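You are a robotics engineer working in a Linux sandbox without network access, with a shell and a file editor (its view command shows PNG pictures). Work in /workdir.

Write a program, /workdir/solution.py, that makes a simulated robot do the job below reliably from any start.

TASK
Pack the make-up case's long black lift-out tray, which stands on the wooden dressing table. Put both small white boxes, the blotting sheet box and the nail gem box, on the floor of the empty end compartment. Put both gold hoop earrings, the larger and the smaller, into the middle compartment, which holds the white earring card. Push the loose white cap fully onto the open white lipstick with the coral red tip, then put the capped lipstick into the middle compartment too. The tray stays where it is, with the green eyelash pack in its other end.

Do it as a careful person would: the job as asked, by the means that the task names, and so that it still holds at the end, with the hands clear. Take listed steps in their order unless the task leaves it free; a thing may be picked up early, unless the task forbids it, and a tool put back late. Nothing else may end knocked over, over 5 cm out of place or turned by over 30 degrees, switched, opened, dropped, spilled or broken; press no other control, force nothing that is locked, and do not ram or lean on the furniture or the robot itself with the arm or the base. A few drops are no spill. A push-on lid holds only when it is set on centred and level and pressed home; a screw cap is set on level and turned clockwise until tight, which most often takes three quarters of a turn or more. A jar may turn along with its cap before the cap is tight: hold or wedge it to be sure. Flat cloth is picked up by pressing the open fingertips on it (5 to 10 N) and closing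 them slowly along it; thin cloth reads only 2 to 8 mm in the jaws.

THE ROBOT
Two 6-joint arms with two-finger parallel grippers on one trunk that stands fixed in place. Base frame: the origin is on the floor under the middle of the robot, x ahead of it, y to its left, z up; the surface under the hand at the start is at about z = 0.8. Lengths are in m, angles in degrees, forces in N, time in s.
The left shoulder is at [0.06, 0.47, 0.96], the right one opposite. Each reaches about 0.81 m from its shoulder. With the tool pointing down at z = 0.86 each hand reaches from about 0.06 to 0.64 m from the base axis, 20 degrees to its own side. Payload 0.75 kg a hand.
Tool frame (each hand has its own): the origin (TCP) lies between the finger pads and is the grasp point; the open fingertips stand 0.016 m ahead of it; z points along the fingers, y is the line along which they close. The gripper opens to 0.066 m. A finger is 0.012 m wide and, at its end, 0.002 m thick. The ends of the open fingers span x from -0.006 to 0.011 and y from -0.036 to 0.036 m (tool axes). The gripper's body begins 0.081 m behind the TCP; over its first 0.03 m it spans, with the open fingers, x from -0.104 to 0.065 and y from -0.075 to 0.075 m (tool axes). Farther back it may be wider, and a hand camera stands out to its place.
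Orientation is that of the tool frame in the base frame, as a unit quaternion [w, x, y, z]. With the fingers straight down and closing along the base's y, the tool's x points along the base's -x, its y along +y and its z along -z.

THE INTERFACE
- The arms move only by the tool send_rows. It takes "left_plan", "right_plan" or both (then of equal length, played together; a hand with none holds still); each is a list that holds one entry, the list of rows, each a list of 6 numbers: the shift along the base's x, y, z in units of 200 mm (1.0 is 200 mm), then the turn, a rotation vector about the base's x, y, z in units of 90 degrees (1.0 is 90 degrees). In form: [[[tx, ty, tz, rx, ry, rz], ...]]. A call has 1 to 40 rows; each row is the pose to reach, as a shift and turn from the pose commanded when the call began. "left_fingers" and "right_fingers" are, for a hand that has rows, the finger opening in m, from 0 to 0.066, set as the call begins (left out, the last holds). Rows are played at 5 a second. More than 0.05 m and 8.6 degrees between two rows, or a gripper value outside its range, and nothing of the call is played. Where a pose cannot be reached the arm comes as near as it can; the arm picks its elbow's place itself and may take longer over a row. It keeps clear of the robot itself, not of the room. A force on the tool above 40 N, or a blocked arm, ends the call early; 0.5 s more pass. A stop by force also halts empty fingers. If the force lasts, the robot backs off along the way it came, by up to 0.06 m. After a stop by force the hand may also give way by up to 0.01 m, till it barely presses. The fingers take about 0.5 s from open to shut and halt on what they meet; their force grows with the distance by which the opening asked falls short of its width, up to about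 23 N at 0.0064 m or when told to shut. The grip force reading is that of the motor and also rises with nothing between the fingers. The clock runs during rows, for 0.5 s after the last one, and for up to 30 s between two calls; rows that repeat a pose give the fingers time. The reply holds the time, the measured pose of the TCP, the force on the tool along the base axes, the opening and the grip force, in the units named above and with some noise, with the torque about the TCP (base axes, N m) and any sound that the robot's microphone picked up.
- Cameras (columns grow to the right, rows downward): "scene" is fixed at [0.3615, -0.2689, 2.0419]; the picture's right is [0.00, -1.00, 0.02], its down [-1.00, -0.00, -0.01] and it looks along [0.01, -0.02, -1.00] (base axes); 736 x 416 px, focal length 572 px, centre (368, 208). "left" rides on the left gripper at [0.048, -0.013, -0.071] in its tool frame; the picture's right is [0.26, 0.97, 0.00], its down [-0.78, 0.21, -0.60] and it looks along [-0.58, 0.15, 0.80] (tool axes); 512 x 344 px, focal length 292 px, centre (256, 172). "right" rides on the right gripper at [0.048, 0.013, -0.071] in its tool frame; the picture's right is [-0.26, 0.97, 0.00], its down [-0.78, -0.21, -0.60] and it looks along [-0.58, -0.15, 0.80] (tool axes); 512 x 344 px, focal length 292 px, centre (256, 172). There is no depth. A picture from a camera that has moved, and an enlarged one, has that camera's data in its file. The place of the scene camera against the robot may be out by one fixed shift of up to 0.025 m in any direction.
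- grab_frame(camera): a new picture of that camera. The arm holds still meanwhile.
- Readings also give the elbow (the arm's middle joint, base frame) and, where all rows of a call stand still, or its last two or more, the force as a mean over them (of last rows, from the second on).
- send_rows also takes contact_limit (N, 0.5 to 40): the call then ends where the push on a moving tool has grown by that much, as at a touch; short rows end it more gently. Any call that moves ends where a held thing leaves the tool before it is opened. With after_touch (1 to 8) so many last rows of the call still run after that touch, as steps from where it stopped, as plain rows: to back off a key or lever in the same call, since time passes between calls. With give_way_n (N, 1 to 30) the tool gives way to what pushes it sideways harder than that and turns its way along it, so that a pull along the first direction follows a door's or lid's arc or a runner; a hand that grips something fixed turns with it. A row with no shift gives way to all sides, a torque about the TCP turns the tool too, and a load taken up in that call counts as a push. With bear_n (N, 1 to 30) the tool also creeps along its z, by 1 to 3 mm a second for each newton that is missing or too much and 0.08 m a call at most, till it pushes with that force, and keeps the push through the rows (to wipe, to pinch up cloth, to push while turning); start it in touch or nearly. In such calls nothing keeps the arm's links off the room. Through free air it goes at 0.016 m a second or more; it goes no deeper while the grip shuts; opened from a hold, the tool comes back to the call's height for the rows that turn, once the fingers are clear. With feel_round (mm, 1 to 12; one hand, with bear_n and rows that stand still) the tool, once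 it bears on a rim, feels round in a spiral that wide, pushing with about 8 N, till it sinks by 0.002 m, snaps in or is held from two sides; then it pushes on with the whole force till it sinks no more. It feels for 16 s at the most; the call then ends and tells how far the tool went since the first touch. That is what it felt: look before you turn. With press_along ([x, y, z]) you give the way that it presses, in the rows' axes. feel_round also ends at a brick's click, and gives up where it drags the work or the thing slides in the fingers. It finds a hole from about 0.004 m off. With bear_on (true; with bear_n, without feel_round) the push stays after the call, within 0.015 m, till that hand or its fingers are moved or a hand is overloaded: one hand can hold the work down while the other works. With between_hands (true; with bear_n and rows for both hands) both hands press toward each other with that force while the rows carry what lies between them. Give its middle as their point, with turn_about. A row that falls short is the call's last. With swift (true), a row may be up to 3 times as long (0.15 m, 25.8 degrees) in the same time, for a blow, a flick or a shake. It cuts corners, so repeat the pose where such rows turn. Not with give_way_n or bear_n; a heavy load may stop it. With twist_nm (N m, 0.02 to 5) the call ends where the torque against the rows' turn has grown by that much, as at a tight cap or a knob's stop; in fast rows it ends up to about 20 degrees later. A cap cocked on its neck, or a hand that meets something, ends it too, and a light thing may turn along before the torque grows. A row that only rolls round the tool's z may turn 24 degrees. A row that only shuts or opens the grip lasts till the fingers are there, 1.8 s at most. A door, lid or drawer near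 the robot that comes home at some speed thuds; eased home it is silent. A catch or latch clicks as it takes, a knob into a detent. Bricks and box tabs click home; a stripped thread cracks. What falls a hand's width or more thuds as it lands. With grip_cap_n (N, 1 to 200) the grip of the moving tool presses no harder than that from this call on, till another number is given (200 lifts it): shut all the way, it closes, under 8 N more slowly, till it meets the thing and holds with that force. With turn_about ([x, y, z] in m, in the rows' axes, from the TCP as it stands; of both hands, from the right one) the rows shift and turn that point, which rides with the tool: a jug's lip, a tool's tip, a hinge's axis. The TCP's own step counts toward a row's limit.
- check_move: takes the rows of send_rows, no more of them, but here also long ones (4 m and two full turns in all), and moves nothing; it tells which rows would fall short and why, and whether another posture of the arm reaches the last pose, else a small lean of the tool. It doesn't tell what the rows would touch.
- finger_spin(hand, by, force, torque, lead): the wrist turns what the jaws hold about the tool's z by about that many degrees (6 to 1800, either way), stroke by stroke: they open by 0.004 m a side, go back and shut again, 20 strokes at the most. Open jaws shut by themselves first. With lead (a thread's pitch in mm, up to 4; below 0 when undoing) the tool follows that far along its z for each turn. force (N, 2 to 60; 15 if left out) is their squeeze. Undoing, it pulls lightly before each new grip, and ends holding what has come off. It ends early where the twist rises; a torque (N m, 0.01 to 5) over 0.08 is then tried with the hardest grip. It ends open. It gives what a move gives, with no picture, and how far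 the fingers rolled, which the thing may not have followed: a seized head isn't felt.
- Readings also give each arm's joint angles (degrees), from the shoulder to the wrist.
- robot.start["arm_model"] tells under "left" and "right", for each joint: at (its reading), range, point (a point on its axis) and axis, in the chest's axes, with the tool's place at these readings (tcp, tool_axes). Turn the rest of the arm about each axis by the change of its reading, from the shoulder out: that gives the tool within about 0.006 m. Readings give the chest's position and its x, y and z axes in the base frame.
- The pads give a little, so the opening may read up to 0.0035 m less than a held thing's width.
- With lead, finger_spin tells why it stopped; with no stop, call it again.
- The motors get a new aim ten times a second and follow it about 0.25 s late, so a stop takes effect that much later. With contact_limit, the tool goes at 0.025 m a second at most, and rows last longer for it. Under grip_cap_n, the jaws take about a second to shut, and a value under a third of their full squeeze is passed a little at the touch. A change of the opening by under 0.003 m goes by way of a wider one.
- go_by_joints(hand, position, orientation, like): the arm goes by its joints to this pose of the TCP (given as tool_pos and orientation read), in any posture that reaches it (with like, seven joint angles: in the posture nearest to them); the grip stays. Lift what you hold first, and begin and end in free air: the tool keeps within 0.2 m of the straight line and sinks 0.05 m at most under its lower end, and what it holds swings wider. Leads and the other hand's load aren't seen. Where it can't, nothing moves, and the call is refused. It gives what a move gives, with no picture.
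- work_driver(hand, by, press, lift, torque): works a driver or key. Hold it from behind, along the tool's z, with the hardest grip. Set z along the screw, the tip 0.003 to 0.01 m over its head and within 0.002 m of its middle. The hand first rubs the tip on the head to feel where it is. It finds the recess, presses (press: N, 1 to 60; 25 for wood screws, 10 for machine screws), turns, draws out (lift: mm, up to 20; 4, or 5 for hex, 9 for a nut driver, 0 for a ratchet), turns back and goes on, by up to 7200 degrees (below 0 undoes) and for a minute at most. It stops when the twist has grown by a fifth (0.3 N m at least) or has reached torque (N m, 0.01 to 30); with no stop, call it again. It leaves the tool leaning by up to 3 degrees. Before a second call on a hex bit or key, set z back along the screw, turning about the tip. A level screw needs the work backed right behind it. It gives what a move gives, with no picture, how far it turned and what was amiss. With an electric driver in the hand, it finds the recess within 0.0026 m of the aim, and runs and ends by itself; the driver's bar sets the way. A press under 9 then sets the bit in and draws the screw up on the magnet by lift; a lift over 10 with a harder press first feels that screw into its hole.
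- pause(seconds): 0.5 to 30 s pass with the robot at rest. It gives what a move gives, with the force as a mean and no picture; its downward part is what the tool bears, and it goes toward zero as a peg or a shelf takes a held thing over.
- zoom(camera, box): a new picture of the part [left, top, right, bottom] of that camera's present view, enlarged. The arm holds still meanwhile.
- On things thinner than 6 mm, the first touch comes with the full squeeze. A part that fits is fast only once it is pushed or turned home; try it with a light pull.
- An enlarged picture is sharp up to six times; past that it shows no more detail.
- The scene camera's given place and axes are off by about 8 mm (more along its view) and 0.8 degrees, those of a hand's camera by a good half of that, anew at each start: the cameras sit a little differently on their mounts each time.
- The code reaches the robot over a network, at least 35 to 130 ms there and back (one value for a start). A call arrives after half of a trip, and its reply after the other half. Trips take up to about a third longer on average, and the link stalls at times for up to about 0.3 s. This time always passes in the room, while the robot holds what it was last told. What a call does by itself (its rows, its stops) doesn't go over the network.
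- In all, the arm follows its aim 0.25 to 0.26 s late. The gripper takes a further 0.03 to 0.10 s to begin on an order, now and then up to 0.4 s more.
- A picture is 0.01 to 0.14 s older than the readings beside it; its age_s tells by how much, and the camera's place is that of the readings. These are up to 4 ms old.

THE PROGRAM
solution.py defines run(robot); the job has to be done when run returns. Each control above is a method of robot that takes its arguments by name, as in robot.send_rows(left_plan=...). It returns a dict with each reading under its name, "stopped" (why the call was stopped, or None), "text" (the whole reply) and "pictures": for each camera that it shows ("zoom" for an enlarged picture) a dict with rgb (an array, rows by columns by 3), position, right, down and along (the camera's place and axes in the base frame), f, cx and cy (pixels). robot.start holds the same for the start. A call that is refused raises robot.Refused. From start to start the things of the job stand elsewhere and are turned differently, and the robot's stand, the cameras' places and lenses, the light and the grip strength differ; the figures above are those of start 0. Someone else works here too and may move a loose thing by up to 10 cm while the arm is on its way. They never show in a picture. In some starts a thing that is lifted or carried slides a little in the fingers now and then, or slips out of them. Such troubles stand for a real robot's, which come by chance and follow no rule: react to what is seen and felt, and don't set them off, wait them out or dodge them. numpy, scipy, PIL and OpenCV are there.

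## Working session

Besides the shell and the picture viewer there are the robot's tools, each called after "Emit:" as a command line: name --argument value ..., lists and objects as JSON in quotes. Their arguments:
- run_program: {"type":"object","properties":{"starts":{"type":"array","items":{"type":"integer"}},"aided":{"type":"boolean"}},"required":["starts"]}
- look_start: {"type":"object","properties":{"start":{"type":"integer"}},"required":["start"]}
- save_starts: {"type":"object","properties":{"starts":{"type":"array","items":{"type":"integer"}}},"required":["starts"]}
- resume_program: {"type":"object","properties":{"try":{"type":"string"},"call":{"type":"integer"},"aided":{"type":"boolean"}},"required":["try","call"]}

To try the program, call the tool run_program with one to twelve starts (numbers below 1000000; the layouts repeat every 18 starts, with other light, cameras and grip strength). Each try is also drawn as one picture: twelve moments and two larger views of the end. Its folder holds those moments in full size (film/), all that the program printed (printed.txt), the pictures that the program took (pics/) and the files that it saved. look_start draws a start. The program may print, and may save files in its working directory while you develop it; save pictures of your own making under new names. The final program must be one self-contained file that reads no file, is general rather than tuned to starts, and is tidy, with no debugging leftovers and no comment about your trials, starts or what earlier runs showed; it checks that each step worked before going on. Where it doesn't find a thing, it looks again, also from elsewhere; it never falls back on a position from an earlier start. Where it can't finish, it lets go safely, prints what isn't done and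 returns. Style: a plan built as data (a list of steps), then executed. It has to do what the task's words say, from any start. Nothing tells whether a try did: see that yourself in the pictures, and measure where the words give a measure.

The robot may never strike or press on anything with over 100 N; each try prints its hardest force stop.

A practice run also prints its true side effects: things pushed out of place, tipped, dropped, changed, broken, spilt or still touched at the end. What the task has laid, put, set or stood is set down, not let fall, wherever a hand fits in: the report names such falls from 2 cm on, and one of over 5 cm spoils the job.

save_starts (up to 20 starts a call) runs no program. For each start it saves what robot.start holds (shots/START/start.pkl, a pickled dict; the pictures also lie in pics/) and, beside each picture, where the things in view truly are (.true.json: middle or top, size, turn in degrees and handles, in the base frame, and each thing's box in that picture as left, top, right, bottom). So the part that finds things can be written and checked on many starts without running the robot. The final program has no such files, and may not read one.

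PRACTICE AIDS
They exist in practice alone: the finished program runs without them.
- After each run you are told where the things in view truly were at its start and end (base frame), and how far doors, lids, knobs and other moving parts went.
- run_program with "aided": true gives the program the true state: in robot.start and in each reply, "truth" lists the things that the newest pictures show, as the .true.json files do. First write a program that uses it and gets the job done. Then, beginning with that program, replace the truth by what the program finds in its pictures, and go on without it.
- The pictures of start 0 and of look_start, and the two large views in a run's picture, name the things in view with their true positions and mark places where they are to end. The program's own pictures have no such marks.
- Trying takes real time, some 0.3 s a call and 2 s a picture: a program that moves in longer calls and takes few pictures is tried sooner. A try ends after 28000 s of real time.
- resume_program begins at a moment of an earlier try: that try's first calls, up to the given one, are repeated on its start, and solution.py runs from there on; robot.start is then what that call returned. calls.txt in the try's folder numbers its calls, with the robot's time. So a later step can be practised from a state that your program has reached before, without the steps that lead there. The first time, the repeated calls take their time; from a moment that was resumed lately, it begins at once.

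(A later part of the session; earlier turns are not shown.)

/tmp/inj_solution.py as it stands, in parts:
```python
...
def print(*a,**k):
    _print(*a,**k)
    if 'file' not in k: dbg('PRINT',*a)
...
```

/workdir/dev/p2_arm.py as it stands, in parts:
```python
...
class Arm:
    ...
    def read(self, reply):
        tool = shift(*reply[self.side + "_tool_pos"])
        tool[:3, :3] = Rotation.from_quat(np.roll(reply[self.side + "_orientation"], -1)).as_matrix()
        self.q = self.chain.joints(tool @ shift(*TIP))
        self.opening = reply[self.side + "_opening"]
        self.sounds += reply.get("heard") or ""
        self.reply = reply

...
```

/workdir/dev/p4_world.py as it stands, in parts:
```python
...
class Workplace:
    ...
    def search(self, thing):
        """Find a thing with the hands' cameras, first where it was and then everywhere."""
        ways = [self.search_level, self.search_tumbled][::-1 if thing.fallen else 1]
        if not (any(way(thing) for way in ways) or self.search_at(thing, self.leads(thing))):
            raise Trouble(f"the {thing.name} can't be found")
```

```bash
cd /workdir/runs; for s in 34 50; do echo "######## $s"; grep "STOP\|SOUND\|hold .* hoop\|search_tumbled\|let_go\|lower\|PRINT\|  choose .* hoop\|obs .* hoop\|fingers 0 " 028_start$s/debug.txt | awk '/choose first hoop/{f=1} /hold cap/{f=0} f' | cut -c1-170 | sed 's/array.*//' ; done
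```

```text
######## 34
[208 306]   choose first hoop ('right', 'lean 0', 
[210 311]   obs right first hoop OK 1.03/0.92 moved [ 0.1 -0.3  0. ] at [ 341.8 -318.9  800. ] err [-3.2 -0.9 -1.3] tyaw -78 yaw -0 ttilt 0 lean 0
[213 314]   obs right first hoop OK 1.16/0.84 moved [ 0.1 -0.1  0. ] at [ 341.8 -319.1  800. ] err [-3.2 -1.1 -1.3] tyaw -78 yaw -0 ttilt 0 lean 0
[217 319]     lower [0.3 0.3 3.4] [-0.2 -0.6 -0.4] z 799.4 F [0.0, -2.1, 15.7]
[218 320]     fingers 0 -> 0.0024 24.5 z 799.3
[219 322]   hold first hoop 0.0024 err [-2.8 -1.4 -0.4] tyaw -76 yaw -1 ttilt 1 tilt 1 vs 1
[220 324]   hold first hoop 0.0024 err [-2.4  1.  -0.3] tyaw -15 yaw 60 ttilt 0 tilt 0 vs 0
[228 334]     lower [-0.4 -0.6 -1. ] [ 0.1  0.6 -0.1] z 805.4 F [-1.6, 1.0, 5.6]
[228 334]   hold first hoop 0.0024 err [-2.9  1.9 -0. ] tyaw -14 yaw 61 ttilt 0 tilt 0 vs 1
[228 334] let_go right
[233 341]   obs right first hoop OK 1.13/1.00 moved [1.1 2.7 0. ] at [245.  -52.8 803. ] err [-4.   1.2 -1.3] tyaw -15 yaw -0 ttilt 0 lean 0
[236 346]   obs left second hoop OK 1.02/1.00 moved [-0.8 -0.1  0. ] at [450.1 208.1 800. ] err [-1.9 -0.9 -1.3] tyaw 162 yaw -0 ttilt 0 lean 0
[236 346]   choose second hoop ('left', 'lean 5', 
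[238 350]   obs left second hoop OK 1.15/0.66 moved [ 0.4  0.1 -0. ] at [450.4 208.2 800. ] err [-1.6 -0.8 -1.3] tyaw 162 yaw -0 ttilt 0 lean 0
[241 353]   obs left second hoop OK 1.12/0.75 moved [ 0.  -0.1 -0. ] at [450.5 208.2 800. ] err [-1.5 -0.8 -1.3] tyaw 162 yaw -0 ttilt 0 lean 0
[245 358]     lower [0.8 0.3 4.7] [-0.1 -0.4 -0.1] z 801.1 F [1.9, 2.0, 14.0]
[246 358]     fingers 0 -> 0.0027 24.0 z 801.3
[247 360]   hold second hoop 0.0024 err [-3.5 -0.2  0.1] tyaw 165 yaw -30 ttilt 2 tilt 2 vs 0
[248 364] STOP stopped in row 10 (left hand): the held thing left the tool; the commanded pose is now the measured one
[248 364] SOUND heard: thud
[248 364] PRINT While trying to put the second hoop into the middle compartment: stopped in row 10 (left hand): the held thing left the tool; the commanded pose is now th
[258 379]   obs right first hoop OK 1.15/1.00 moved [-1.8  1.4  0. ] at [244.9 -52.2 803. ] err [-4.1  1.8 -1.3] tyaw -15 yaw 0 ttilt 0 lean 0
[258 379] search_tumbled second hoop
[266 393]   obs right second hoop OK 1.19/1.00 moved [ 0.4 -0.4 -0. ] at [249.  -74.  806.8] err [-4.   1.9 -0.6] tyaw 150 yaw -120 ttilt 7 lean 6
[266 393]   obs left second hoop OK 1.15/1.00 moved [0.1 0.3 0.4] at [249.2 -74.2 807.1] err [-3.8  1.7 -0.2] tyaw 150 yaw -120 ttilt 7 lean 6
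[266 393]   obs right second hoop OK 1.14/1.00 moved [-0.2  0.1 -0.7] at [249.3 -74.1 806.5] err [-3.7  1.9 -0.9] tyaw 150 yaw -120 ttilt 7 lean 6
[266 393]   choose second hoop ('right', 'lean 0', 
[268 405]   obs right second hoop OK 1.16/1.00 moved [0.3 0.4 0.1] at [249.3 -74.6 806.5] err [-3.7  1.4 -0.9] tyaw 150 yaw -120 ttilt 7 lean 6
[271 408]   obs right second hoop OK 1.06/0.80 moved [-0.   0.2  0.1] at [249.4 -74.7 806.5] err [-3.6  1.2 -0.8] tyaw 150 yaw -120 ttilt 7 lean 6
[274 411]     lower [ 0.5 -0.4  0.1] [-0.4  0.  -0.3] z 805.4 F [1.2, 2.1, 7.7]
[275 412]     fingers 0 -> 0.0024 24.1 z 804.3
[276 414]   hold second hoop 0.0024 err [-3.5 -0.7 -0.7] tyaw 150 yaw -15 ttilt 5 tilt 0 vs 6
[277 416]   hold second hoop 0.0024 err [-3.5 -0.4 -0.3] tyaw 166 yaw 1 ttilt 1 tilt 0 vs 1
[285 425]     lower [ 0.7 -0.2  1.8] [ 0.1 -0.2 -0.3] z 803.9 F [1.5, 4.1, 12.3]
[285 425]   hold second hoop 0.0024 err [-3.  -0.1 -0.6] tyaw 165 yaw 0 ttilt 1 tilt 0 vs 0
[285 425] let_go right
[290 432]   obs right second hoop OK 1.19/1.00 moved [-0.4  0.1  0. ] at [247.7 -75.6 803. ] err [-3.3  1.4 -4.3] tyaw 166 yaw -0 ttilt 6 lean 0
[303 447]     lower [0.3 0.9 0.3] [ 0.3 -0.5  0.3] z 824.3 F [2.8, 2.1, 5.9]
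[304 449]     fingers 0 -> 0.0201 23.7 z 823.7
[311 460]     lower [ 0.1 -0.5 -0.6] [-0.4  0.1  0.1] z 898.8 F [0.4, -0.2, 7.1]
[317 467]     lower [ 0.5 -0.   1.6] [-0.  -0.3  0.3] z 851.4 F [-1.1, 0.8, 9.2]
[318 471] SOUND heard: snap
[336 494]     lower [-0.3  0.   0.1] [ 0.2  0.4 -0. ] z 852.9 F [2.5, 5.0, 6.3]
[336 494] let_go right
[349 511]   obs right first hoop OK 1.13/1.00 moved [-2.2 -0.3  0. ] at [244.4 -52.6 803. ] err [-4.6  0.4 -1.3] tyaw -14 yaw 0 ttilt 0 lean 0
[351 513]   obs right second hoop OK 1.04/1.00 moved [-0.6 -0.   0. ] at [245.  -75.9 803. ] err [-6.   1.1 -4.3] tyaw 166 yaw 0 ttilt 6 lean 0
[356 522] PRINT The tray is packed.
######## 50
[139 236]   choose first hoop ('left', 'lean 10', 
[141 240]   obs left first hoop OK 1.09/0.68 moved [-0.4  0.6 -0. ] at [526.4 123.7 800. ] err [-0.6 -1.3 -1.3] tyaw 92 yaw -0 ttilt 0 lean 0
[144 243]   obs left first hoop NO 0.11/0.85 moved [-0.  0. -0.] at [526.4 123.7 800. ] err [-50.6  20.7  -1.3] tyaw 93 yaw -0 ttilt 0 lean 0
[144 243] PRINT While trying to put the first hoop into the middle compartment: the first hoop isn't seen where it was.
[159 269]   obs right first hoop OK 0.95/1.00 moved [-4.  -0.2 -0.3] at [573.3 100.4 800. ] err [-3.7 -2.6 -1.3] tyaw 93 yaw -0 ttilt 0 lean 0
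[159 269]   choose first hoop ('left', 'lean 25', 
[163 281]   obs left first hoop OK 1.06/1.00 moved [2.1 0.7 0. ] at [575.4 101.2 800. ] err [-1.6 -1.8 -1.3] tyaw 93 yaw -0 ttilt 0 lean 0
[166 284]   obs left first hoop OK 1.18/0.74 moved [ 0.3  0.  -0. ] at [575.7 101.3 800. ] err [-1.3 -1.7 -1.3] tyaw 93 yaw -0 ttilt 0 lean 0
[171 290]     lower [ 0.2 -0.5  4.7] [-0.2 -0.   0.2] z 802.8 F [-7.8, 4.8, 7.6]
[172 292]     fingers 0 -> 0.0034 32.9 z 803.1
[173 294]   hold first hoop 0.0022 err [ 1.8 -7.6  0.2] tyaw 77 yaw 120 ttilt 3 tilt 3 vs 1
[175 303] STOP stopped in row 14 (left hand): the held thing left the tool; the commanded pose is now the measured one
[175 303] PRINT While trying to put the first hoop into the middle compartment: stopped in row 14 (left hand): the held thing left the tool; the commanded pose is now the
[182 310] search_tumbled first hoop
[193 333]   obs left first hoop OK 1.00/1.00 moved [0.8 0.2 0.4] at [499.   10.9 796.6] err [-1.  -2.1 -4.7] tyaw -32 yaw -16 ttilt 180 lean 2
[193 333]   obs right first hoop OK 1.00/0.89 moved [-0.8  0.7  0.7] at [498.6  11.7 797.4] err [-1.4 -1.3 -4. ] tyaw -32 yaw -16 ttilt 180 lean 1
[193 333]   obs left first hoop OK 1.15/1.00 moved [-0.1  0.   0. ] at [498.5  11.7 797.4] err [-1.5 -1.3 -3.9] tyaw -32 yaw -16 ttilt 180 lean 1
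[193 333]   choose first hoop ('left', 'lean 20', 
[196 354]   obs left first hoop OK 0.96/1.00 moved [-0.1  0.   0.2] at [498.3  11.8 797.6] err [-1.7 -1.2 -3.7] tyaw -32 yaw -16 ttilt 180 lean 1
[199 357]   obs left first hoop OK 1.03/0.76 moved [-0.1  0.   0.1] at [498.3  11.9 797.7] err [-1.7 -1.1 -3.7] tyaw -32 yaw -16 ttilt 180 lean 1
[203 362]     lower [1.  0.7 6.8] [ 0.1 -0.3  0.1] z 802.2 F [3.2, -5.0, 11.0]
[204 363]     fingers 0 -> 0.0025 33.1 z 803.7
[205 366] STOP stopped in row 8 (left hand): the held thing left the tool; the commanded pose is now the measured one
[205 366] PRINT While trying to put the first hoop into the middle compartment: stopped in row 8 (left hand): the held thing left the tool; the commanded pose is now the 
[212 374] search_tumbled first hoop
[220 389]   obs right first hoop OK 0.93/1.00 moved [ 0.9  0.4 -0.9] at [490.7  15.1 797.9] err [-1.3 -1.8 -3.4] tyaw -47 yaw 115 ttilt 180 lean 4
[220 389]   obs left first hoop OK 1.01/0.83 moved [ 0.1 -0.5 -0.3] at [491.   15.3 797.6] err [-1.  -1.6 -3.8] tyaw -47 yaw 115 ttilt 180 lean 2
[220 389]   obs left first hoop OK 1.05/0.76 moved [-0.2  0.2  1.4] at [490.8  15.1 798.9] err [-1.2 -1.8 -2.5] tyaw -47 yaw 114 ttilt 180 lean 1
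[220 389]   choose first hoop ('right', 'lean 20', 
[223 405]   obs right first hoop OK 0.99/1.00 moved [0.2 0.5 0.5] at [490.2  15.1 799.4] err [-1.8 -1.9 -2. ] tyaw -47 yaw 114 ttilt 180 lean 1
[226 409]   obs right first hoop OK 0.89/0.75 moved [0.1 0.2 0.2] at [490.   15.2 799.6] err [-2.  -1.8 -1.8] tyaw -47 yaw 114 ttilt 180 lean 1
[230 414]     lower [0.  1.2 3.5] [ 0.2 -0.2  0.1] z 801.3 F [-4.1, -4.3, 6.5]
[231 415]     fingers 0 -> 0.0022 33.0 z 801.4
[232 417]   hold first hoop 0.0022 err [ 1.9  0.3 -2. ] tyaw -35 yaw -170 ttilt 179 tilt 179 vs 1
[233 420]   hold first hoop 0.0022 err [ 1.  -3.  -1.1] tyaw -105 yaw 120 ttilt 179 tilt 179 vs 1
[241 431]     lower [-0.5  0.5  0.8] [ 0.1 -0.2  0.2] z 809.1 F [3.2, 4.2, 4.7]
[241 431]   hold first hoop 0.0022 err [ 0.9 -3.  -1.5] tyaw -105 yaw 120 ttilt 179 tilt 179 vs 0
[241 431] let_go right
[246 437]   obs right first hoop OK 1.17/1.00 moved [ 0.6 -0.8 -0. ] at [390.2 -45.3 803. ] err [-1.8 -0.3 -1.3] tyaw -105 yaw -0 ttilt 180 lean 0
[248 441]   obs right second hoop OK 0.88/1.00 moved [0.4 0.9 0. ] at [ 476.9 -321.8  800. ] err [-3.1 -0.8 -1.3] tyaw -104 yaw 0 ttilt 0 lean 0
[248 441]   choose second hoop ('right', 'lean 0', 
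[250 446]   obs right second hoop OK 0.84/0.61 moved [ 0.2 -0.5 -0. ] at [ 477.1 -322.2  800. ] err [-2.9 -1.2 -1.3] tyaw -104 yaw 0 ttilt 0 lean 0
[253 449]   obs right second hoop OK 0.80/0.52 moved [ 0.3 -0.3 -0.1] at [ 477.4 -322.5  800. ] err [-2.6 -1.5 -1.3] tyaw -104 yaw 0 ttilt 0 lean 0
[256 453]     lower [ 0.9 -0.4  2.5] [ 0.1 -0.   0.4] z 798.5 F [6.1, 3.4, 13.3]
[257 454]     fingers 0 -> 0.0041 33.1 z 798.5
[258 456]   hold second hoop 0.0041 err [-2.8 -1.4 -1.4] tyaw -103 yaw 15 ttilt 1 tilt 1 vs 1
[259 459]   hold second hoop 0.0041 err [-1.  -0.7 -0.6] tyaw -134 yaw -16 ttilt 1 tilt 180 vs 0
[270 473]     lower [0.1 0.4 2.2] [ 0.2 -0.3  0. ] z 807.7 F [3.4, 3.0, 5.7]
[270 473]   hold second hoop 0.0041 err [-1.3 -0.2 -1. ] tyaw -134 yaw -15 ttilt 0 tilt 180 vs 0
[270 473] let_go right
[275 479]   obs right second hoop OK 1.19/1.00 moved [ 2.3 -0.4  0. ] at [394.6 -24.  803. ] err [-0.4 -0.  -4.3] tyaw -134 yaw -0 ttilt 6 lean 0
[288 497]     lower [0.4 0.7 0.5] [ 0.1 -0.2  0.1] z 824.5 F [2.5, 2.3, 5.6]
[289 498]     fingers 0 -> 0.02 32.7 z 823.8
[296 509]     lower [0.5 0.8 0.8] [ 0.3 -0.3 -0. ] z 901.5 F [3.0, 2.5, 6.3]
[307 522]     lower [1.1 1.  0.1] [ 0.3 -0.4 -0.4] z 851.5 F [3.6, 2.9, 8.3]
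[308 526] SOUND heard: snap
[322 544]     lower [-0.2 -0.  -0. ] [ 0.1 -0.1  0.1] z 854.3 F [2.5, 6.3, 6.0]
[322 544] let_go right
[337 564]   obs right first hoop OK 1.15/1.00 moved [-0.6 -0.4  0. ] at [390.1 -45.4 803. ] err [-1.9 -0.4 -1.3] tyaw -105 yaw -0 ttilt 180 lean 0
[339 566]   obs right second hoop OK 1.12/1.00 moved [1.8 1.2 0. ] at [394.4 -23.7 803. ] err [-0.6  0.3 -4.3] tyaw -134 yaw 0 ttilt 6 lean 0
[344 573] PRINT The tray is packed.
```

```bash
cd /workdir/dev; cat > t_slip.py <<'E'
import glob,re,sys
rows=[]
for f in sorted(glob.glob('../runs/*/debug.txt')):
    run=f.split('/')[2]
    if run[:3] in('019','020'): continue
    L=open(f).read().split('\n'); i=0
    for i,l in enumerate(L):
        m=re.search(r'choose (\w+ hoop) \(.(\w+)., .lean (\d+)',l)
        if not m: continue
        r=dict(run=run,arm=m[2][0],lean=m[3],holds=[],end='?'); 
        for l2 in L[i+1:i+60]:
            t=re.match(r'\[(\d+) (\d+)\]',l2)
            if not t: continue
            if 'choose' in l2: break
            if (k:=re.search(r'lower \[(.*?)\].* z ([\d.]+) F \[.*, (.*)\]',l2)) and 'z' not in r: r['z']=k[2]; r['F']=k[3]
            if (k:=re.search(r'fingers 0 -> ([\d.]+) ([\d.]+)',l2)) and 'op' not in r: r['op']=k[1]; r['ff']=k[2]; r['t0']=int(t[2]); r['n0']=int(t[1])
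            if (k:=re.search(r'hold \w+ hoop ([\d.]+) err \[(.*?)\]',l2)): r['holds'].append((k[1][3:],k[2].split()[-1]))
            if 'left the tool' in l2 or "isn't in the hand" in l2: r['end']='SLIP +%ds call+%d %s'%(int(t[2])-r.get('t0',0),int(t[1])-r.get('n0',0),(re.search(r'row \d+',l2) or [''])[0]); break
            if 'let_go' in l2: r['end']='ok +%ds'%(int(t[2])-r.get('t0',0)); break
        if 'op' in r: rows.append(r)
rows.sort(key=lambda r:float(r['op']))
for r in rows: print(r['run'],r['arm'],r['lean'].rjust(2),'z',r.get('z'),'F',r.get('F'),'op',r['op'],r['ff'],' '.join('%s/%s'%h for h in r['holds'][:2]),r['end'])
print(len(rows),sum('SLIP' in r['end'] for r in rows))
E
python t_slip.py
```

```text
018_start39 l 20 z 801.6 F 9.2 op 0.0022 33.2 022/-0.5 SLIP +8s call+2 row 26
028_start50 r 20 z 801.3 F 6.5 op 0.0022 33.0 022/-2. 022/-1.1 ok +16s
018_start24 l 15 z 799.8 F 10.7 op 0.0023 33.3 023/-0.8 023/0.8 ok +13s
018_start32 r  5 z 800.6 F 3.4 op 0.0023 33.2 023/-0.9 023/0.1 ok +14s
018_start41 l 20 z 802.5 F 10.0 op 0.0023 32.7 023/-1. 023/-1.6 ok +15s
028_start44 l 30 z 802.7 F 8.0 op 0.0023 31.3 023/-1.3 023/-0.8 ok +13s
028_start44 r  0 z 800.7 F 14.9 op 0.0023 30.5 023/-0.9 023/-1.1 ok +13s
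018_start22 r  0 z 799.0 F 11.9 op 0.0024 28.1 024/-0.3 SLIP +5s call+2 row 11
018_start22 r  0 z 799.4 F 9.0 op 0.0024 27.6 024/-0. SLIP +7s call+2 row 20
018_start22 l 25 z 802.1 F 8.9 op 0.0024 27.6 024/-1.1 024/0. ok +14s
018_start29 r  0 z 798.5 F 9.5 op 0.0024 33.5 024/-0.9 024/0.3 ok +13s
018_start36 r 15 z 801.0 F 4.5 op 0.0024 32.8  SLIP +2s call+1 row 8
018_start36 r 15 z 800.7 F 10.8 op 0.0024 32.8 024/-0.8 SLIP +5s call+2 row 8
018_start40 r  0 z 799.7 F 9.1 op 0.0024 31.1 024/-0.9 SLIP +4s call+2 row 6
018_start40 r  0 z 800.2 F 8.0 op 0.0024 31.1 024/-1.1 024/-1.8 ok +18s
028_start22 l 25 z 802.1 F 9.4 op 0.0024 27.9 024/-0.2 024/-0. ok +17s
028_start22 r  0 z 800.0 F 13.8 op 0.0024 27.9 024/-1.1 024/-2.5 ok +16s
028_start34 r  0 z 799.4 F 15.7 op 0.0024 24.5 024/-0.4 024/-0.3 ok +14s
028_start34 r  0 z 805.4 F 7.7 op 0.0024 24.1 024/-0.7 024/-0.3 ok +13s
028_start42 l 15 z 799.3 F 9.4 op 0.0024 33.0 024/-0.6 022/0.5 ok +15s
028_start47 r  0 z 798.6 F 10.5 op 0.0024 29.7 024/-0.6 024/-0.4 ok +12s
028_start47 l 25 z 802.9 F 6.0 op 0.0024 30.3 024/-1.6 024/-1.8 ok +26s
018_start31 l 15 z 800.7 F 7.7 op 0.0025 33.3 025/-1.9 025/-1.7 ok +13s
018_start39 r 25 z 803.8 F 10.1 op 0.0025 33.0 025/-1.6 025/-3.2 ok +18s
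028_start39 r 25 z 804.1 F 10.8 op 0.0025 32.9 025/-1.4 025/-2.8 ok +15s
028_start50 l 20 z 802.2 F 11.0 op 0.0025 33.1  SLIP +3s call+1 row 8
018_start34 r  0 z 799.5 F 6.5 op 0.0027 23.9 027/-1.2 027/-0.9 SLIP +6s call+3 row 4
018_start34 l  5 z 801.1 F -0.4 op 0.0027 23.9 027/0. 027/-0.9 ok +18s
028_start34 l  5 z 801.1 F 14.0 op 0.0027 24.0 024/0.1 SLIP +6s call+2 row 10
028_start45 l  0 z 800.3 F 12.8 op 0.0027 23.8 024/-0.8 024/-0.7 ok +14s
028_start49 l 20 z 801.8 F 9.5 op 0.0027 23.3 025/-3.1 025/-1.9 ok +17s
018_start20 l 15 z 801.9 F 12.9 op 0.0029 26.6 029/-1.3 025/-1.5 ok +17s
018_start40 l 25 z 801.4 F 8.9 op 0.0029 31.4 024/0.2 024/0.5 ok +15s
018_start29 l 20 z 801.7 F 13.3 op 0.003 33.3 03/-3.2 03/-4. ok +15s
018_start31 r  0 z 802.6 F 10.7 op 0.003 32.9 03/-0.9 03/-4. ok +18s
028_start45 r  0 z 800.1 F 10.5 op 0.003 24.6 03/-0.6 027/-1.8 ok +13s
028_start50 l 25 z 802.8 F 7.6 op 0.0034 32.9 022/0.2 SLIP +11s call+3 row 14
028_start49 r  0 z 801.4 F 9.6 op 0.0035 23.2 035/-1.5 035/-3.3 ok +16s
018_start36 r  0 z 799.6 F 12.0 op 0.0037 32.6 037/-1.1 037/-0.3 ok +14s
028_start39 l  0 z 799.4 F 13.3 op 0.0037 32.7 037/-1.1 037/-1.5 ok +18s
018_start20 r  0 z 800.4 F 10.8 op 0.0038 27.3 038/-1.5 032/-2.1 ok +15s
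028_start48 l 15 z 801.6 F 9.4 op 0.004 26.1 025/0.9 025/-0.6 ok +13s
028_start48 r 15 z 802.2 F 9.1 op 0.004 26.1 04/-1.7 025/-0. ok +15s
018_start24 r  0 z 799.9 F 10.1 op 0.0041 33.5 041/-1.7 041/-2. ok +15s
018_start36 r  0 z 800.3 F 11.2 op 0.0041 33.1 037/-1.6 037/-0.9 ok +12s
018_start41 r  0 z 799.4 F 6.9 op 0.0041 33.0 041/-0.8 041/-2.7 ok +15s
028_start50 r  0 z 798.5 F 13.3 op 0.0041 33.1 041/-1.4 041/-0.6 ok +19s
028_start42 r  0 z 799.6 F 10.8 op 0.0042 32.9 042/-1.8 042/-2.7 ok +16s
018_start32 l 10 z 801.4 F 10.1 op 0.0043 33.3 04/-2. 04/-3.4 ok +18s
49 10
```

```bash
cd /workdir; ls; ls dev; wc -l dev/p*.py; cp -r dev dev_bak5; cat dev/build.sh
```

```text
__pycache__
dev
dev_bak1
dev_bak2
dev_bak3
dev_bak4
pics
runs
shots
solution.py
start0
tools_truth.py
base0.py
build.sh
cal0.py
cal1.py
ed.py
fake.py
fric0.py
fric1.py
fric2.py
gather.py
hook.py
hook0.py
hook2.py
mkfall.py
mkset.py
off.py
p1_kin.py
p2_arm.py
p3_see.py
p4_world.py
p5_job.py
sh.py
sim.py
t_cal2.py
t_cal3.py
t_cal4.py
t_cal5.py
t_cp.py
t_cp2.py
t_desc.py
t_dim.py
t_f3.py
t_fall.py
t_fing.py
t_fing2.py
t_held.py
t_k.py
t_look.py
t_plan0.py
t_plan1.py
t_reg.py
t_scene.py
t_see0.py
t_show.py
t_sl.py
t_sl2.py
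t_slip.py
t_st.py
t_w1.py
truth.py
v.py
x_cap.py
x_drop.py
x_hoop.py
x_inj.py
  291 dev/p1_kin.py
  284 dev/p2_arm.py
  346 dev/p3_see.py
  405 dev/p4_world.py
  469 dev/p5_job.py
 1795 total
#!/bin/bash
# build.sh [extra parts...]
cd /workdir/dev; cat p1_kin.py p2_arm.py p3_see.py p4_world.py $(ls p5_job.py 2>/dev/null) "$@" > ../solution.py; python -m py_compile ../solution.py && wc -l ../solution.py
```

```bash
cd /workdir/dev; cat p5_job.py
```

```text
# ----------------------------------------------------------------------------- handling

@dataclass
class Grasp:
    """How a thing is taken: the hand's poses on it, and the turns that leave it the same.

    The openings are those to come down over it, to hold it and to let it go. The hand looks
    a last time from its hover above the grip, and aims deeper than the grip to touch the table.
    """
    grips: np.ndarray
    spins: np.ndarray
    opening: float
    width: float
    release: float
    hover: float
    deeper: float = 0.0
    squeeze: float = FULL_SQUEEZE

    @property
    def ajar(self):
        return (self.width + self.release) / 2


TILTS = np.arange(-35, 36, 5) * DEG
FROM_ABOVE = DOWN @ turn(1, TILTS)
ON_THE_TIPS = shift(z=0.005 * np.abs(np.sin(TILTS))) @ FROM_ABOVE
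GRASPS = {
    BOX_SHAPE: Grasp(shift(z=0.009) @ FROM_ABOVE, turn(2, [0, np.pi]), OPEN, BOX[1], 0.054, 0.04,
                     squeeze=CARTON_SQUEEZE),
    HOOP_SHAPE: Grasp(products(shift(y=[HOOP_RADIUS, -HOOP_RADIUS]), ON_THE_TIPS), YAWS,
                      0.022, 0.0, 0.014, 0.03, deeper=0.004),
    CAP_SHAPE: Grasp(shift(z=0.024) @ FROM_ABOVE, YAWS, 0.045, 2 * CAP_RADIUS, 0.045, 0.04),
    CAPPED_SHAPE: Grasp(shift(z=0.036) @ FROM_ABOVE, YAWS, 0.045, 2 * CAP_RADIUS, 0.04, 0.055),
}
LIFT = 0.095
SLIDES = np.diag([0.003, 0.0004, 0.003, 1 * DEG, 5 * DEG, 1 * DEG])


class Hands(Workplace):
    """Picking things up and setting them down. Goals are poses relative to a thing, their site."""

    def __init__(self, robot):
        super().__init__(robot)
        self.origin, self.tried = None, []

    def holder(self, thing):
        return next((arm for arm in self.arms if arm.held is thing), None)

    def expect(self, thing, arm, least=0.5):
        """Make sure that a thing is where it was, and learn its place better."""
        middle = thing.place() + [0, 0, thing.shape.size[2] / 2]
        if not thing.observe(self.look(arm, middle if thing.shape.size[0] < 0.03 else None), least):
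            raise Trouble(f"the {thing.name} isn't seen where it was")

    def twin_gaps(self, thing, hands):
        return nearest(place_of(hands), [transform(twin.pose(), twin.shape.vertices)
                                         for twin in self.twins(thing)])

    def qualms(self, thing, hands):
        """What speaks against each grip: it lies low, was tried before or may catch more."""
        places = place_of(hands)
        qualms = (places[:, 2].max() - places[:, 2]) / 0.02
        for hand in self.tried:
            qualms += 2 * (norm(difference(hand, hands) / np.repeat([0.015, 25 * DEG], 3)) < 1)
        card_edge = transform(self.card.pose(), rectangle(CARD, 0, 12))
        for gaps in (self.twin_gaps(thing, hands), nearest(places, [card_edge])):
            qualms += (np.maximum(0.017 - gaps, 0) / 0.005) ** 2
        return qualms

    def choose(self, thing, site, goals, penalties=0.0):
        """The best arm, spin and grip for bringing a thing to one of the goals, or None."""
        grasp, blocks = GRASPS[thing.shape], self.obstacles(thing, site)
        takes = products(shift(z=grasp.deeper) @ thing.pose(), grasp.spins, grasp.grips)
        leaves, qualms, costs = products(site.pose(), goals, grasp.grips), self.qualms(thing, takes), []
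        for arm in self.ready_arms:
            taking = strain(arm.chain, takes, grasp.opening, blocks, LIFT) + qualms
            leaving = strain(arm.chain, leaves, grasp.ajar, blocks, LIFT).reshape(len(goals), -1)
            costs.append(taking.reshape(len(grasp.spins), -1) + (leaving.T + penalties).min(1))
        if np.isinf(np.min(costs)):
            return None
        which, spin, grip = np.unravel_index(np.argmin(costs), np.shape(costs))
        return self.ready_arms[which], grasp.spins[spin], grasp.grips[grip]

    def pick_up(self, thing, choice):
        """Take a thing as chosen and lift it above the others. Gives the arm."""
        if choice is None:
            raise Trouble(f"no hand can take the {thing.name} to its place")
        (arm, spin, grip), grasp = choice, GRASPS[thing.shape]

        def at(height):
            return shift(z=height) @ thing.pose() @ spin @ grip

        self.travel(arm, at(LIFT))
        thing.observe(self.look(arm))
        self.tried.append(at(0))
        leeway = 2 * self.twin_gaps(thing, at(0)[None])[0] - 0.008
        arm.set_fingers(min(grasp.opening, max(grasp.width + 0.011, leeway)))
        arm.slide(at(grasp.hover))
        self.expect(thing, arm)
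        if arm.lower(at(-grasp.deeper)) > 0.005 + grasp.deeper:
            raise Trouble(f"the fingers met something on the way down to the {thing.name}")
        arm.set_fingers(0, grasp.squeeze)
        self.origin = arm.pose()
        miss = untwist(inverse(arm.pose()) @ at(0)) * [1, 0, 1, 0, 1, 0]
        arm.held, arm.hold = thing, twist(miss) @ inverse(grip)
        if abs(arm.opening - grasp.width) > 0.005:
            self.let_go(arm)
            raise Trouble(f"the fingers missed the {thing.name}")
        arm.rise(LIFT)
        self.check_hold(arm)
        return arm

    def holds(self, arm):
        return arm.opening > max(GRASPS[arm.held.shape].width - 0.007, 0.001)

    def check_hold(self, arm):
        """Make sure that the hand still has its thing."""
        if not self.holds(arm):
            raise Trouble(f"the {arm.held.name} isn't in the hand")

    def see_held(self, arm):
        """The likeliest pose of the hand, were its thing still where it was in the fingers."""
        picture = self.hand_picture(arm, shot(self.robot, arm.side), past_load=False)
        shape = arm.held.shape.held_at(arm.hold)
        guesses = np.r_[np.zeros((1, 6)), 1.5 * picture.random.standard_normal((40, 6))]
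        fits = [picture.fit(shape, arm.pose(), SLIDES, guess) for guess in guesses]
        return max(fits, key=lambda fit: fit.quality - 0.01 * fit.surprise**2)

    def note_slide(self, arm):
        """Learn how a thing has slid in the fingers."""
        self.check_hold(arm)
        sighting = self.see_held(arm)
        if sighting.quality < 0.45:
            raise Trouble(f"the {arm.held.name} isn't in the hand as it was")
        arm.hold = inverse(arm.pose()) @ sighting.pose @ arm.hold

    def best_goal(self, arm, site, goals, penalties=0.0):
        """The goal that suits the hand best, as it holds its thing now."""
        costs = penalties + strain(arm.chain, site.pose() @ goals @ inverse(arm.hold),
                                   GRASPS[arm.held.shape].ajar, self.obstacles(arm.held, site), LIFT)
        if np.isinf(costs.min()):
            raise Trouble(f"the hand can't bring the {arm.held.name} to its place")
        return goals[np.argmin(costs + 0.02 * np.abs(arm.chain.joints(
            site.pose() @ goals @ inverse(arm.hold)) - arm.q).max(1))]

    def put_in_tray(self, thing, goals, penalties=0.0):
        """Bring a thing to the best of these goals in the tray."""
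        arm = self.holder(thing) or self.pick_up(thing, self.choose(thing, self.tray, goals, penalties))
        goal = self.best_goal(arm, self.tray, goals, penalties)

        def at(height):
            return shift(z=height) @ self.tray.pose() @ goal @ inverse(arm.hold)

        self.travel(arm, at(LIFT))
        self.check_hold(arm)
        arm.slide(at(TRAY_HEIGHT + 0.008))
        arm.settle(at(TRAY_HEIGHT + 0.008), 0.0015)
        height_left = arm.lower(at(-0.001))
        self.check_hold(arm)
        if height_left > 0.016:
            raise Trouble(f"the {thing.name} met something on the way into the tray")
        thing.fallen = False
        self.let_go(arm)
        self.tray.loosen(0.0005)

    def let_go(self, arm):
        """Open the fingers, note where their thing was left, and draw the hand up."""
        thing = arm.held
        arm.set_fingers(GRASPS[thing.shape].release)
        self.note_loss(arm)
        arm.rise(LIFT)
        arm.set_fingers(OPEN)

    def note_loss(self, arm):
        pose = arm.pose() @ arm.hold
        arm.held.assume(upright(pose, self.ground(place_of(pose))), 0.004)
        arm.held = None

    def recover(self):
        """Put back what a hand holds, and bring both hands up and open."""
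        for arm in self.arms:
            if arm.held and not self.holds(arm):
                arm.held.fallen = True
                self.note_loss(arm)
            height = TABLE + LIFT - (arm.pose() @ arm.hold if arm.held else arm.pose())[2, 3]
            if height > 0.01:
                arm.rise(height)
            if arm.held:
                self.travel(arm, shift(z=LIFT) @ self.origin)
                arm.slide(shift(z=0.07) @ self.origin)
                arm.lower(self.origin)
                self.let_go(arm)
            elif arm.opening < OPEN - 0.004:
                arm.set_fingers(OPEN)

    def withdraw(self):
        """Set down what is still held, wherever that is, and take the arms away."""
        for arm in self.arms:
            with suppress(Trouble):
                if arm.held:
                    arm.lower(shift(z=TABLE - (arm.pose() @ arm.hold)[2, 3]) @ arm.pose())
            with suppress(Trouble):
                if arm.held:
                    self.let_go(arm)
                self.park(arm)


# ----------------------------------------------------------------------------- the job

BOTH_WAYS = turn(2, [0, np.pi])
PRESSES = (12, 20, 28)    # N


class Job(Hands):
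    """The steps of the job, and what has to be seen after each."""

    def get_ready(self):
        """Find the tray, calibrate the arms that reach into it, and note where the things stand."""
        self.find_tray()
        hands = products(self.tray.pose() @ shift([END, MIDDLE], 0, 0.02), YAWS, FROM_ABOVE)
        costs = {arm: strain(arm.chain, hands, 0.0, self.furniture(), LIFT).min() for arm in self.arms}
        for arm in 2 * sorted(self.arms, key=costs.get):
            if costs[arm] < 4 and not arm.calibrated:
                with suppress(Trouble):
                    self.calibrate(arm)
        if not self.ready_arms:
            raise Trouble("no arm could be calibrated")
        for thing in self.things.values():
            with suppress(Trouble):
                self.search(thing)

    def in_tray(self, thing):
        """A thing's pose relative to the tray."""
        return inverse(self.tray.pose()) @ thing.pose()

    def lies_in(self, thing, compartment):
        if not thing.known or thing.fallen or self.holder(thing):
            return False
        corners = transform(self.in_tray(thing), thing.shape.vertices)[:, :2] - [compartment, 0]
        return bool(np.all(np.abs(corners) < COMPARTMENT / 2 + 0.006))

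    def askew(self, box):
        """The angle between a box's long side and the tray's."""
        return np.arcsin(abs(self.in_tray(box)[1, 0]))

    def measure(self, compartment):
        """Learn the tray's place afresh from straight above a compartment."""
        self.tray.loosen(0.003)
        shun = []
        for _ in range(4):
            arm = self.go_and_see(self.ready_arms, *self.top_views(compartment, [0.17]), shun)
            shun.append(arm.q)
            if self.tray.observe(self.look(arm), 0.45):
                return
        raise Trouble("the tray isn't seen where it was")

    def put_box(self, box, across):
        """Put a box lengthwise into the end compartment, by way of the middle one if need be."""
        goals = shift(END, across, FLOOR_LEVEL) @ BOTH_WAYS
        if self.choose(box, self.tray, goals) is None and not self.lies_in(box, MIDDLE):
            goals = products(shift(*grid([-0.006, 0.006], [-0.01, 0.01], [FLOOR_LEVEL])), BOTH_WAYS)
        self.put_in_tray(box, goals)

    def put_first_box(self, box):
        self.measure(END)
        far_side = np.sign(self.tray.pose()[0, 1])
        self.put_box(box, far_side * 0.012)

    def first_box_is_in(self, box):
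        return self.both_boxes_are_in() or self.lies_in(box, END) and self.askew(box) < 25 * DEG

    def push_box_aside(self, box):
        """Push a box against the nearer side of the tray with the shut fingers."""
        if not self.first_box_is_in(box):
            raise Trouble(f"the {box.name} no longer lies in the end compartment")
        self.measure(END)
        along, across = place_of(self.in_tray(box))[:2]
        side, height = np.sign(across), 0.008
        reach = BOX[1] / 2 + FINGER_END + FINGER_TAPER * (BOX[2] - height)
        start = across - side * (reach + 0.007 + 0.02 * self.askew(box))
        end = side * (COMPARTMENT[1] / 2 - BOX[1] / 2 - reach)
        hands = products(shift(along, start, FLOOR_LEVEL + height), BOTH_WAYS, FROM_ABOVE)
        costs = np.array([strain(arm.chain, self.tray.pose() @ hands, 0.0, self.obstacles(box), LIFT)
                          for arm in self.ready_arms])
        if np.isinf(costs.min()):
            raise Trouble(f"the fingers don't fit behind the {box.name}")
        which, best = np.unravel_index(costs.argmin(), costs.shape)
        arm = self.ready_arms[which]

        def at(way, height=0.0):
            return self.tray.pose() @ shift(0, way, height) @ hands[best]

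        self.travel(arm, at(0, LIFT))
        arm.set_fingers(0)
        arm.slide(at(0, TRAY_HEIGHT))
        self.expect(box, arm, 0.4)
        if arm.lower(at(0)) > 0.006:
            raise Trouble(f"the fingers met something behind the {box.name}")
        arm.slide(at(end - start), 0.1)
        arm.slide(at(end - start - side * 0.006), 0.3)
        box.assume(self.tray.pose() @ shift(along, end + side * reach, FLOOR_LEVEL), 0.004)
        self.tray.loosen(0.001)
        arm.rise(LIFT)
        arm.set_fingers(OPEN)

    def box_is_aside(self, box):
        gap = (COMPARTMENT[1] - BOX[1]) / 2 - abs(self.in_tray(box)[1, 3])
        aside = self.lies_in(box, END) and gap < 0.003 and self.askew(box) < 6 * DEG
        return aside or self.both_boxes_are_in()

    def put_second_box(self, box):
        """Put it where one finger is as far from the first box as the other is from the rim."""
        across = self.in_tray(self.things["first box"])[1, 3]
        inner = abs(across) - BOX[1] / 2 - FINGER_TAPER * BOX[2]
        outer = -COMPARTMENT[1] / 2 + FINGER_TAPER * (TRAY_HEIGHT - FLOOR_LEVEL)
        self.put_box(box, np.sign(across) * (inner + outer) / 2)

    def both_boxes_are_in(self, _=None):
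        return all(self.lies_in(self.things[name], END) for name in ("first box", "second box"))

    def card_side(self):
        return np.sign(self.in_tray(self.card)[1, 3])

    def hoops_in_tray(self):
        return [place_of(self.in_tray(thing))[:2] for thing in self.things.values()
                if thing.shape is HOOP_SHAPE and self.lies_in(thing, MIDDLE)]

    def put_hoop(self, hoop):
        """Lay it on the card's side of the middle compartment, not quite on the other hoop."""
        places = shift(*grid([-0.012, 0.012], [-0.024, 0, 0.024], [FLOOR_LEVEL + 0.005]))
        goals = products(places, YAWS)
        penalties = 1 - self.card_side() * goals[:, 1, 3] / 0.024
        for other in self.hoops_in_tray():
            penalties += 5 * (norm(goals[:, :2, 3] - other) < 0.018)
        self.put_in_tray(hoop, goals, penalties)

    def is_in_the_middle(self, thing):
        return self.lies_in(thing, MIDDLE)

    def put_cap_on(self, lipstick):
        """Lower the cap over the lipstick, press it home and see that the lipstick comes up with it."""
        cap, seats = self.things["cap"], shift(z=BASE_HEIGHT) @ YAWS
        self.search(cap)
        arm = self.pick_up(cap, self.choose(cap, lipstick, seats))
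        seat = self.best_goal(arm, lipstick, seats)

        def at(height):
            return shift(z=height - BASE_HEIGHT) @ lipstick.pose() @ seat @ inverse(arm.hold)

        def lipstick_stands_there():
            poses = products(shift(*circle(0.034, 0, 16).T), at(LIFT + np.array([0.002, 0.015])))
            points, shun = transform(lipstick.pose(), lipstick.shape.vertices[len(BASE):]), []
            for _ in range(2):
                shun.append(self.go_and_see([arm], poses, points, shun).q)
                if lipstick.observe(self.look(arm, lipstick.place() + [0, 0, 0.04]), 0.5):
                    return True
            return False

        def cap_goes_down():
            if not lipstick_stands_there():
                raise Trouble("the lipstick isn't seen where it was")
            self.note_slide(arm)
            arm.slide(at(LIFT), 0.3)
            arm.lower(at(BULLET_TOP + 0.008))
            self.note_slide(arm)
            arm.settle(at(BULLET_TOP + 0.008), 0.0007)
            arm.sounds = ""
            if (height_left := arm.lower(at(BASE_HEIGHT - 0.001))) > 0.008:
                arm.rise(LIFT - BASE_HEIGHT - height_left)
                lipstick.loosen(0.003)
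            return height_left <= 0.008

        if not any(cap_goes_down() for _ in range(3)):
            raise Trouble("the cap doesn't go down over the lipstick")
        for force in PRESSES:
            arm.press(force)
            if "snap" in arm.sounds:
                break
        else:
            raise Trouble("the cap doesn't snap on")
        arm.rise(LIFT - BASE_HEIGHT)
        if lipstick_stands_there():
            raise Trouble("the cap doesn't hold on the lipstick")
        self.origin = at(BASE_HEIGHT)
        cap.anchor, lipstick.shape = None, CAPPED_SHAPE
        arm.held, arm.hold = lipstick, arm.hold @ shift(z=-BASE_HEIGHT)

    def is_capped(self, lipstick):
        return lipstick.shape is CAPPED_SHAPE

    def put_lipstick(self, lipstick):
        """Stand it on the bare floor of the middle compartment, clear of the card and the hoops."""
        places = shift(*grid([-0.024, 0, 0.024], [-0.038, -0.028, 0.028, 0.038], [FLOOR_LEVEL]))
        goals = products(places, YAWS)
        gaps = [self.card.block().distance(place_of(self.tray.pose() @ goals))]
        gaps += [np.abs(norm(goals[:, :2, 3] - hoop) - HOOP_RADIUS) for hoop in self.hoops_in_tray()]
        self.put_in_tray(lipstick, goals, (np.maximum(0.026 - np.min(gaps, 0), 0) / 0.005) ** 2)


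@dataclass(eq=False)
class Step:
    """A step is done when its thing is found by eye and passes the check."""
    text: str
    thing: str
    action: callable
    check: callable


PLAN = [
    Step("put the first box into the end compartment", "first box",
         Job.put_first_box, Job.first_box_is_in),
    Step("push the first box aside", "first box", Job.push_box_aside, Job.box_is_aside),
    Step("put the second box into the end compartment", "second box",
         Job.put_second_box, Job.both_boxes_are_in),
    Step("put the first hoop into the middle compartment", "first hoop",
         Job.put_hoop, Job.is_in_the_middle),
    Step("put the second hoop into the middle compartment", "second hoop",
         Job.put_hoop, Job.is_in_the_middle),
    Step("push the cap onto the lipstick", "lipstick", Job.put_cap_on, Job.is_capped),
    Step("put the capped lipstick into the middle compartment", "lipstick",
         Job.put_lipstick, Job.is_in_the_middle),
]
TRIES = 4
ROUNDS = 14


def carry_out(job, step):
    """Look and act in turn till a step is seen to be done. Tells whether it had to act."""
    thing = job.things[step.thing]
    for tries in range(TRIES + 1):
        if not job.holder(thing):
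            job.search(thing)
        if step.check(job, thing):
            return tries > 0
        if tries < TRIES:
            step.action(job, thing)
    raise Trouble("it isn't seen to be done")


def execute(job, plan):
    """Go through the plan till a whole round finds nothing to do. Gives the steps that are left."""
    troubles = Counter()
    for _ in range(ROUNDS):
        left, acted = list(plan), False
        try:
            job.recover()
            while left:
                acted |= carry_out(job, left[0])
                left.pop(0)
        except Trouble as trouble:
            print(f"While trying to {left[0].text}: {trouble}.")
            troubles[left[0]] += 1
        if not (left or acted) or left and troubles[left[0]] > TRIES:
            break
    return left


def run(robot):
    job, left = Job(robot), PLAN
    try:
        job.get_ready()
        left = execute(job, PLAN)
        job.recover()
    except Trouble as trouble:
        print(f"Stopped: {trouble}.")
    job.withdraw()
    print("Not done: " + "; ".join(step.text for step in left) if left else "The tray is packed.")
```

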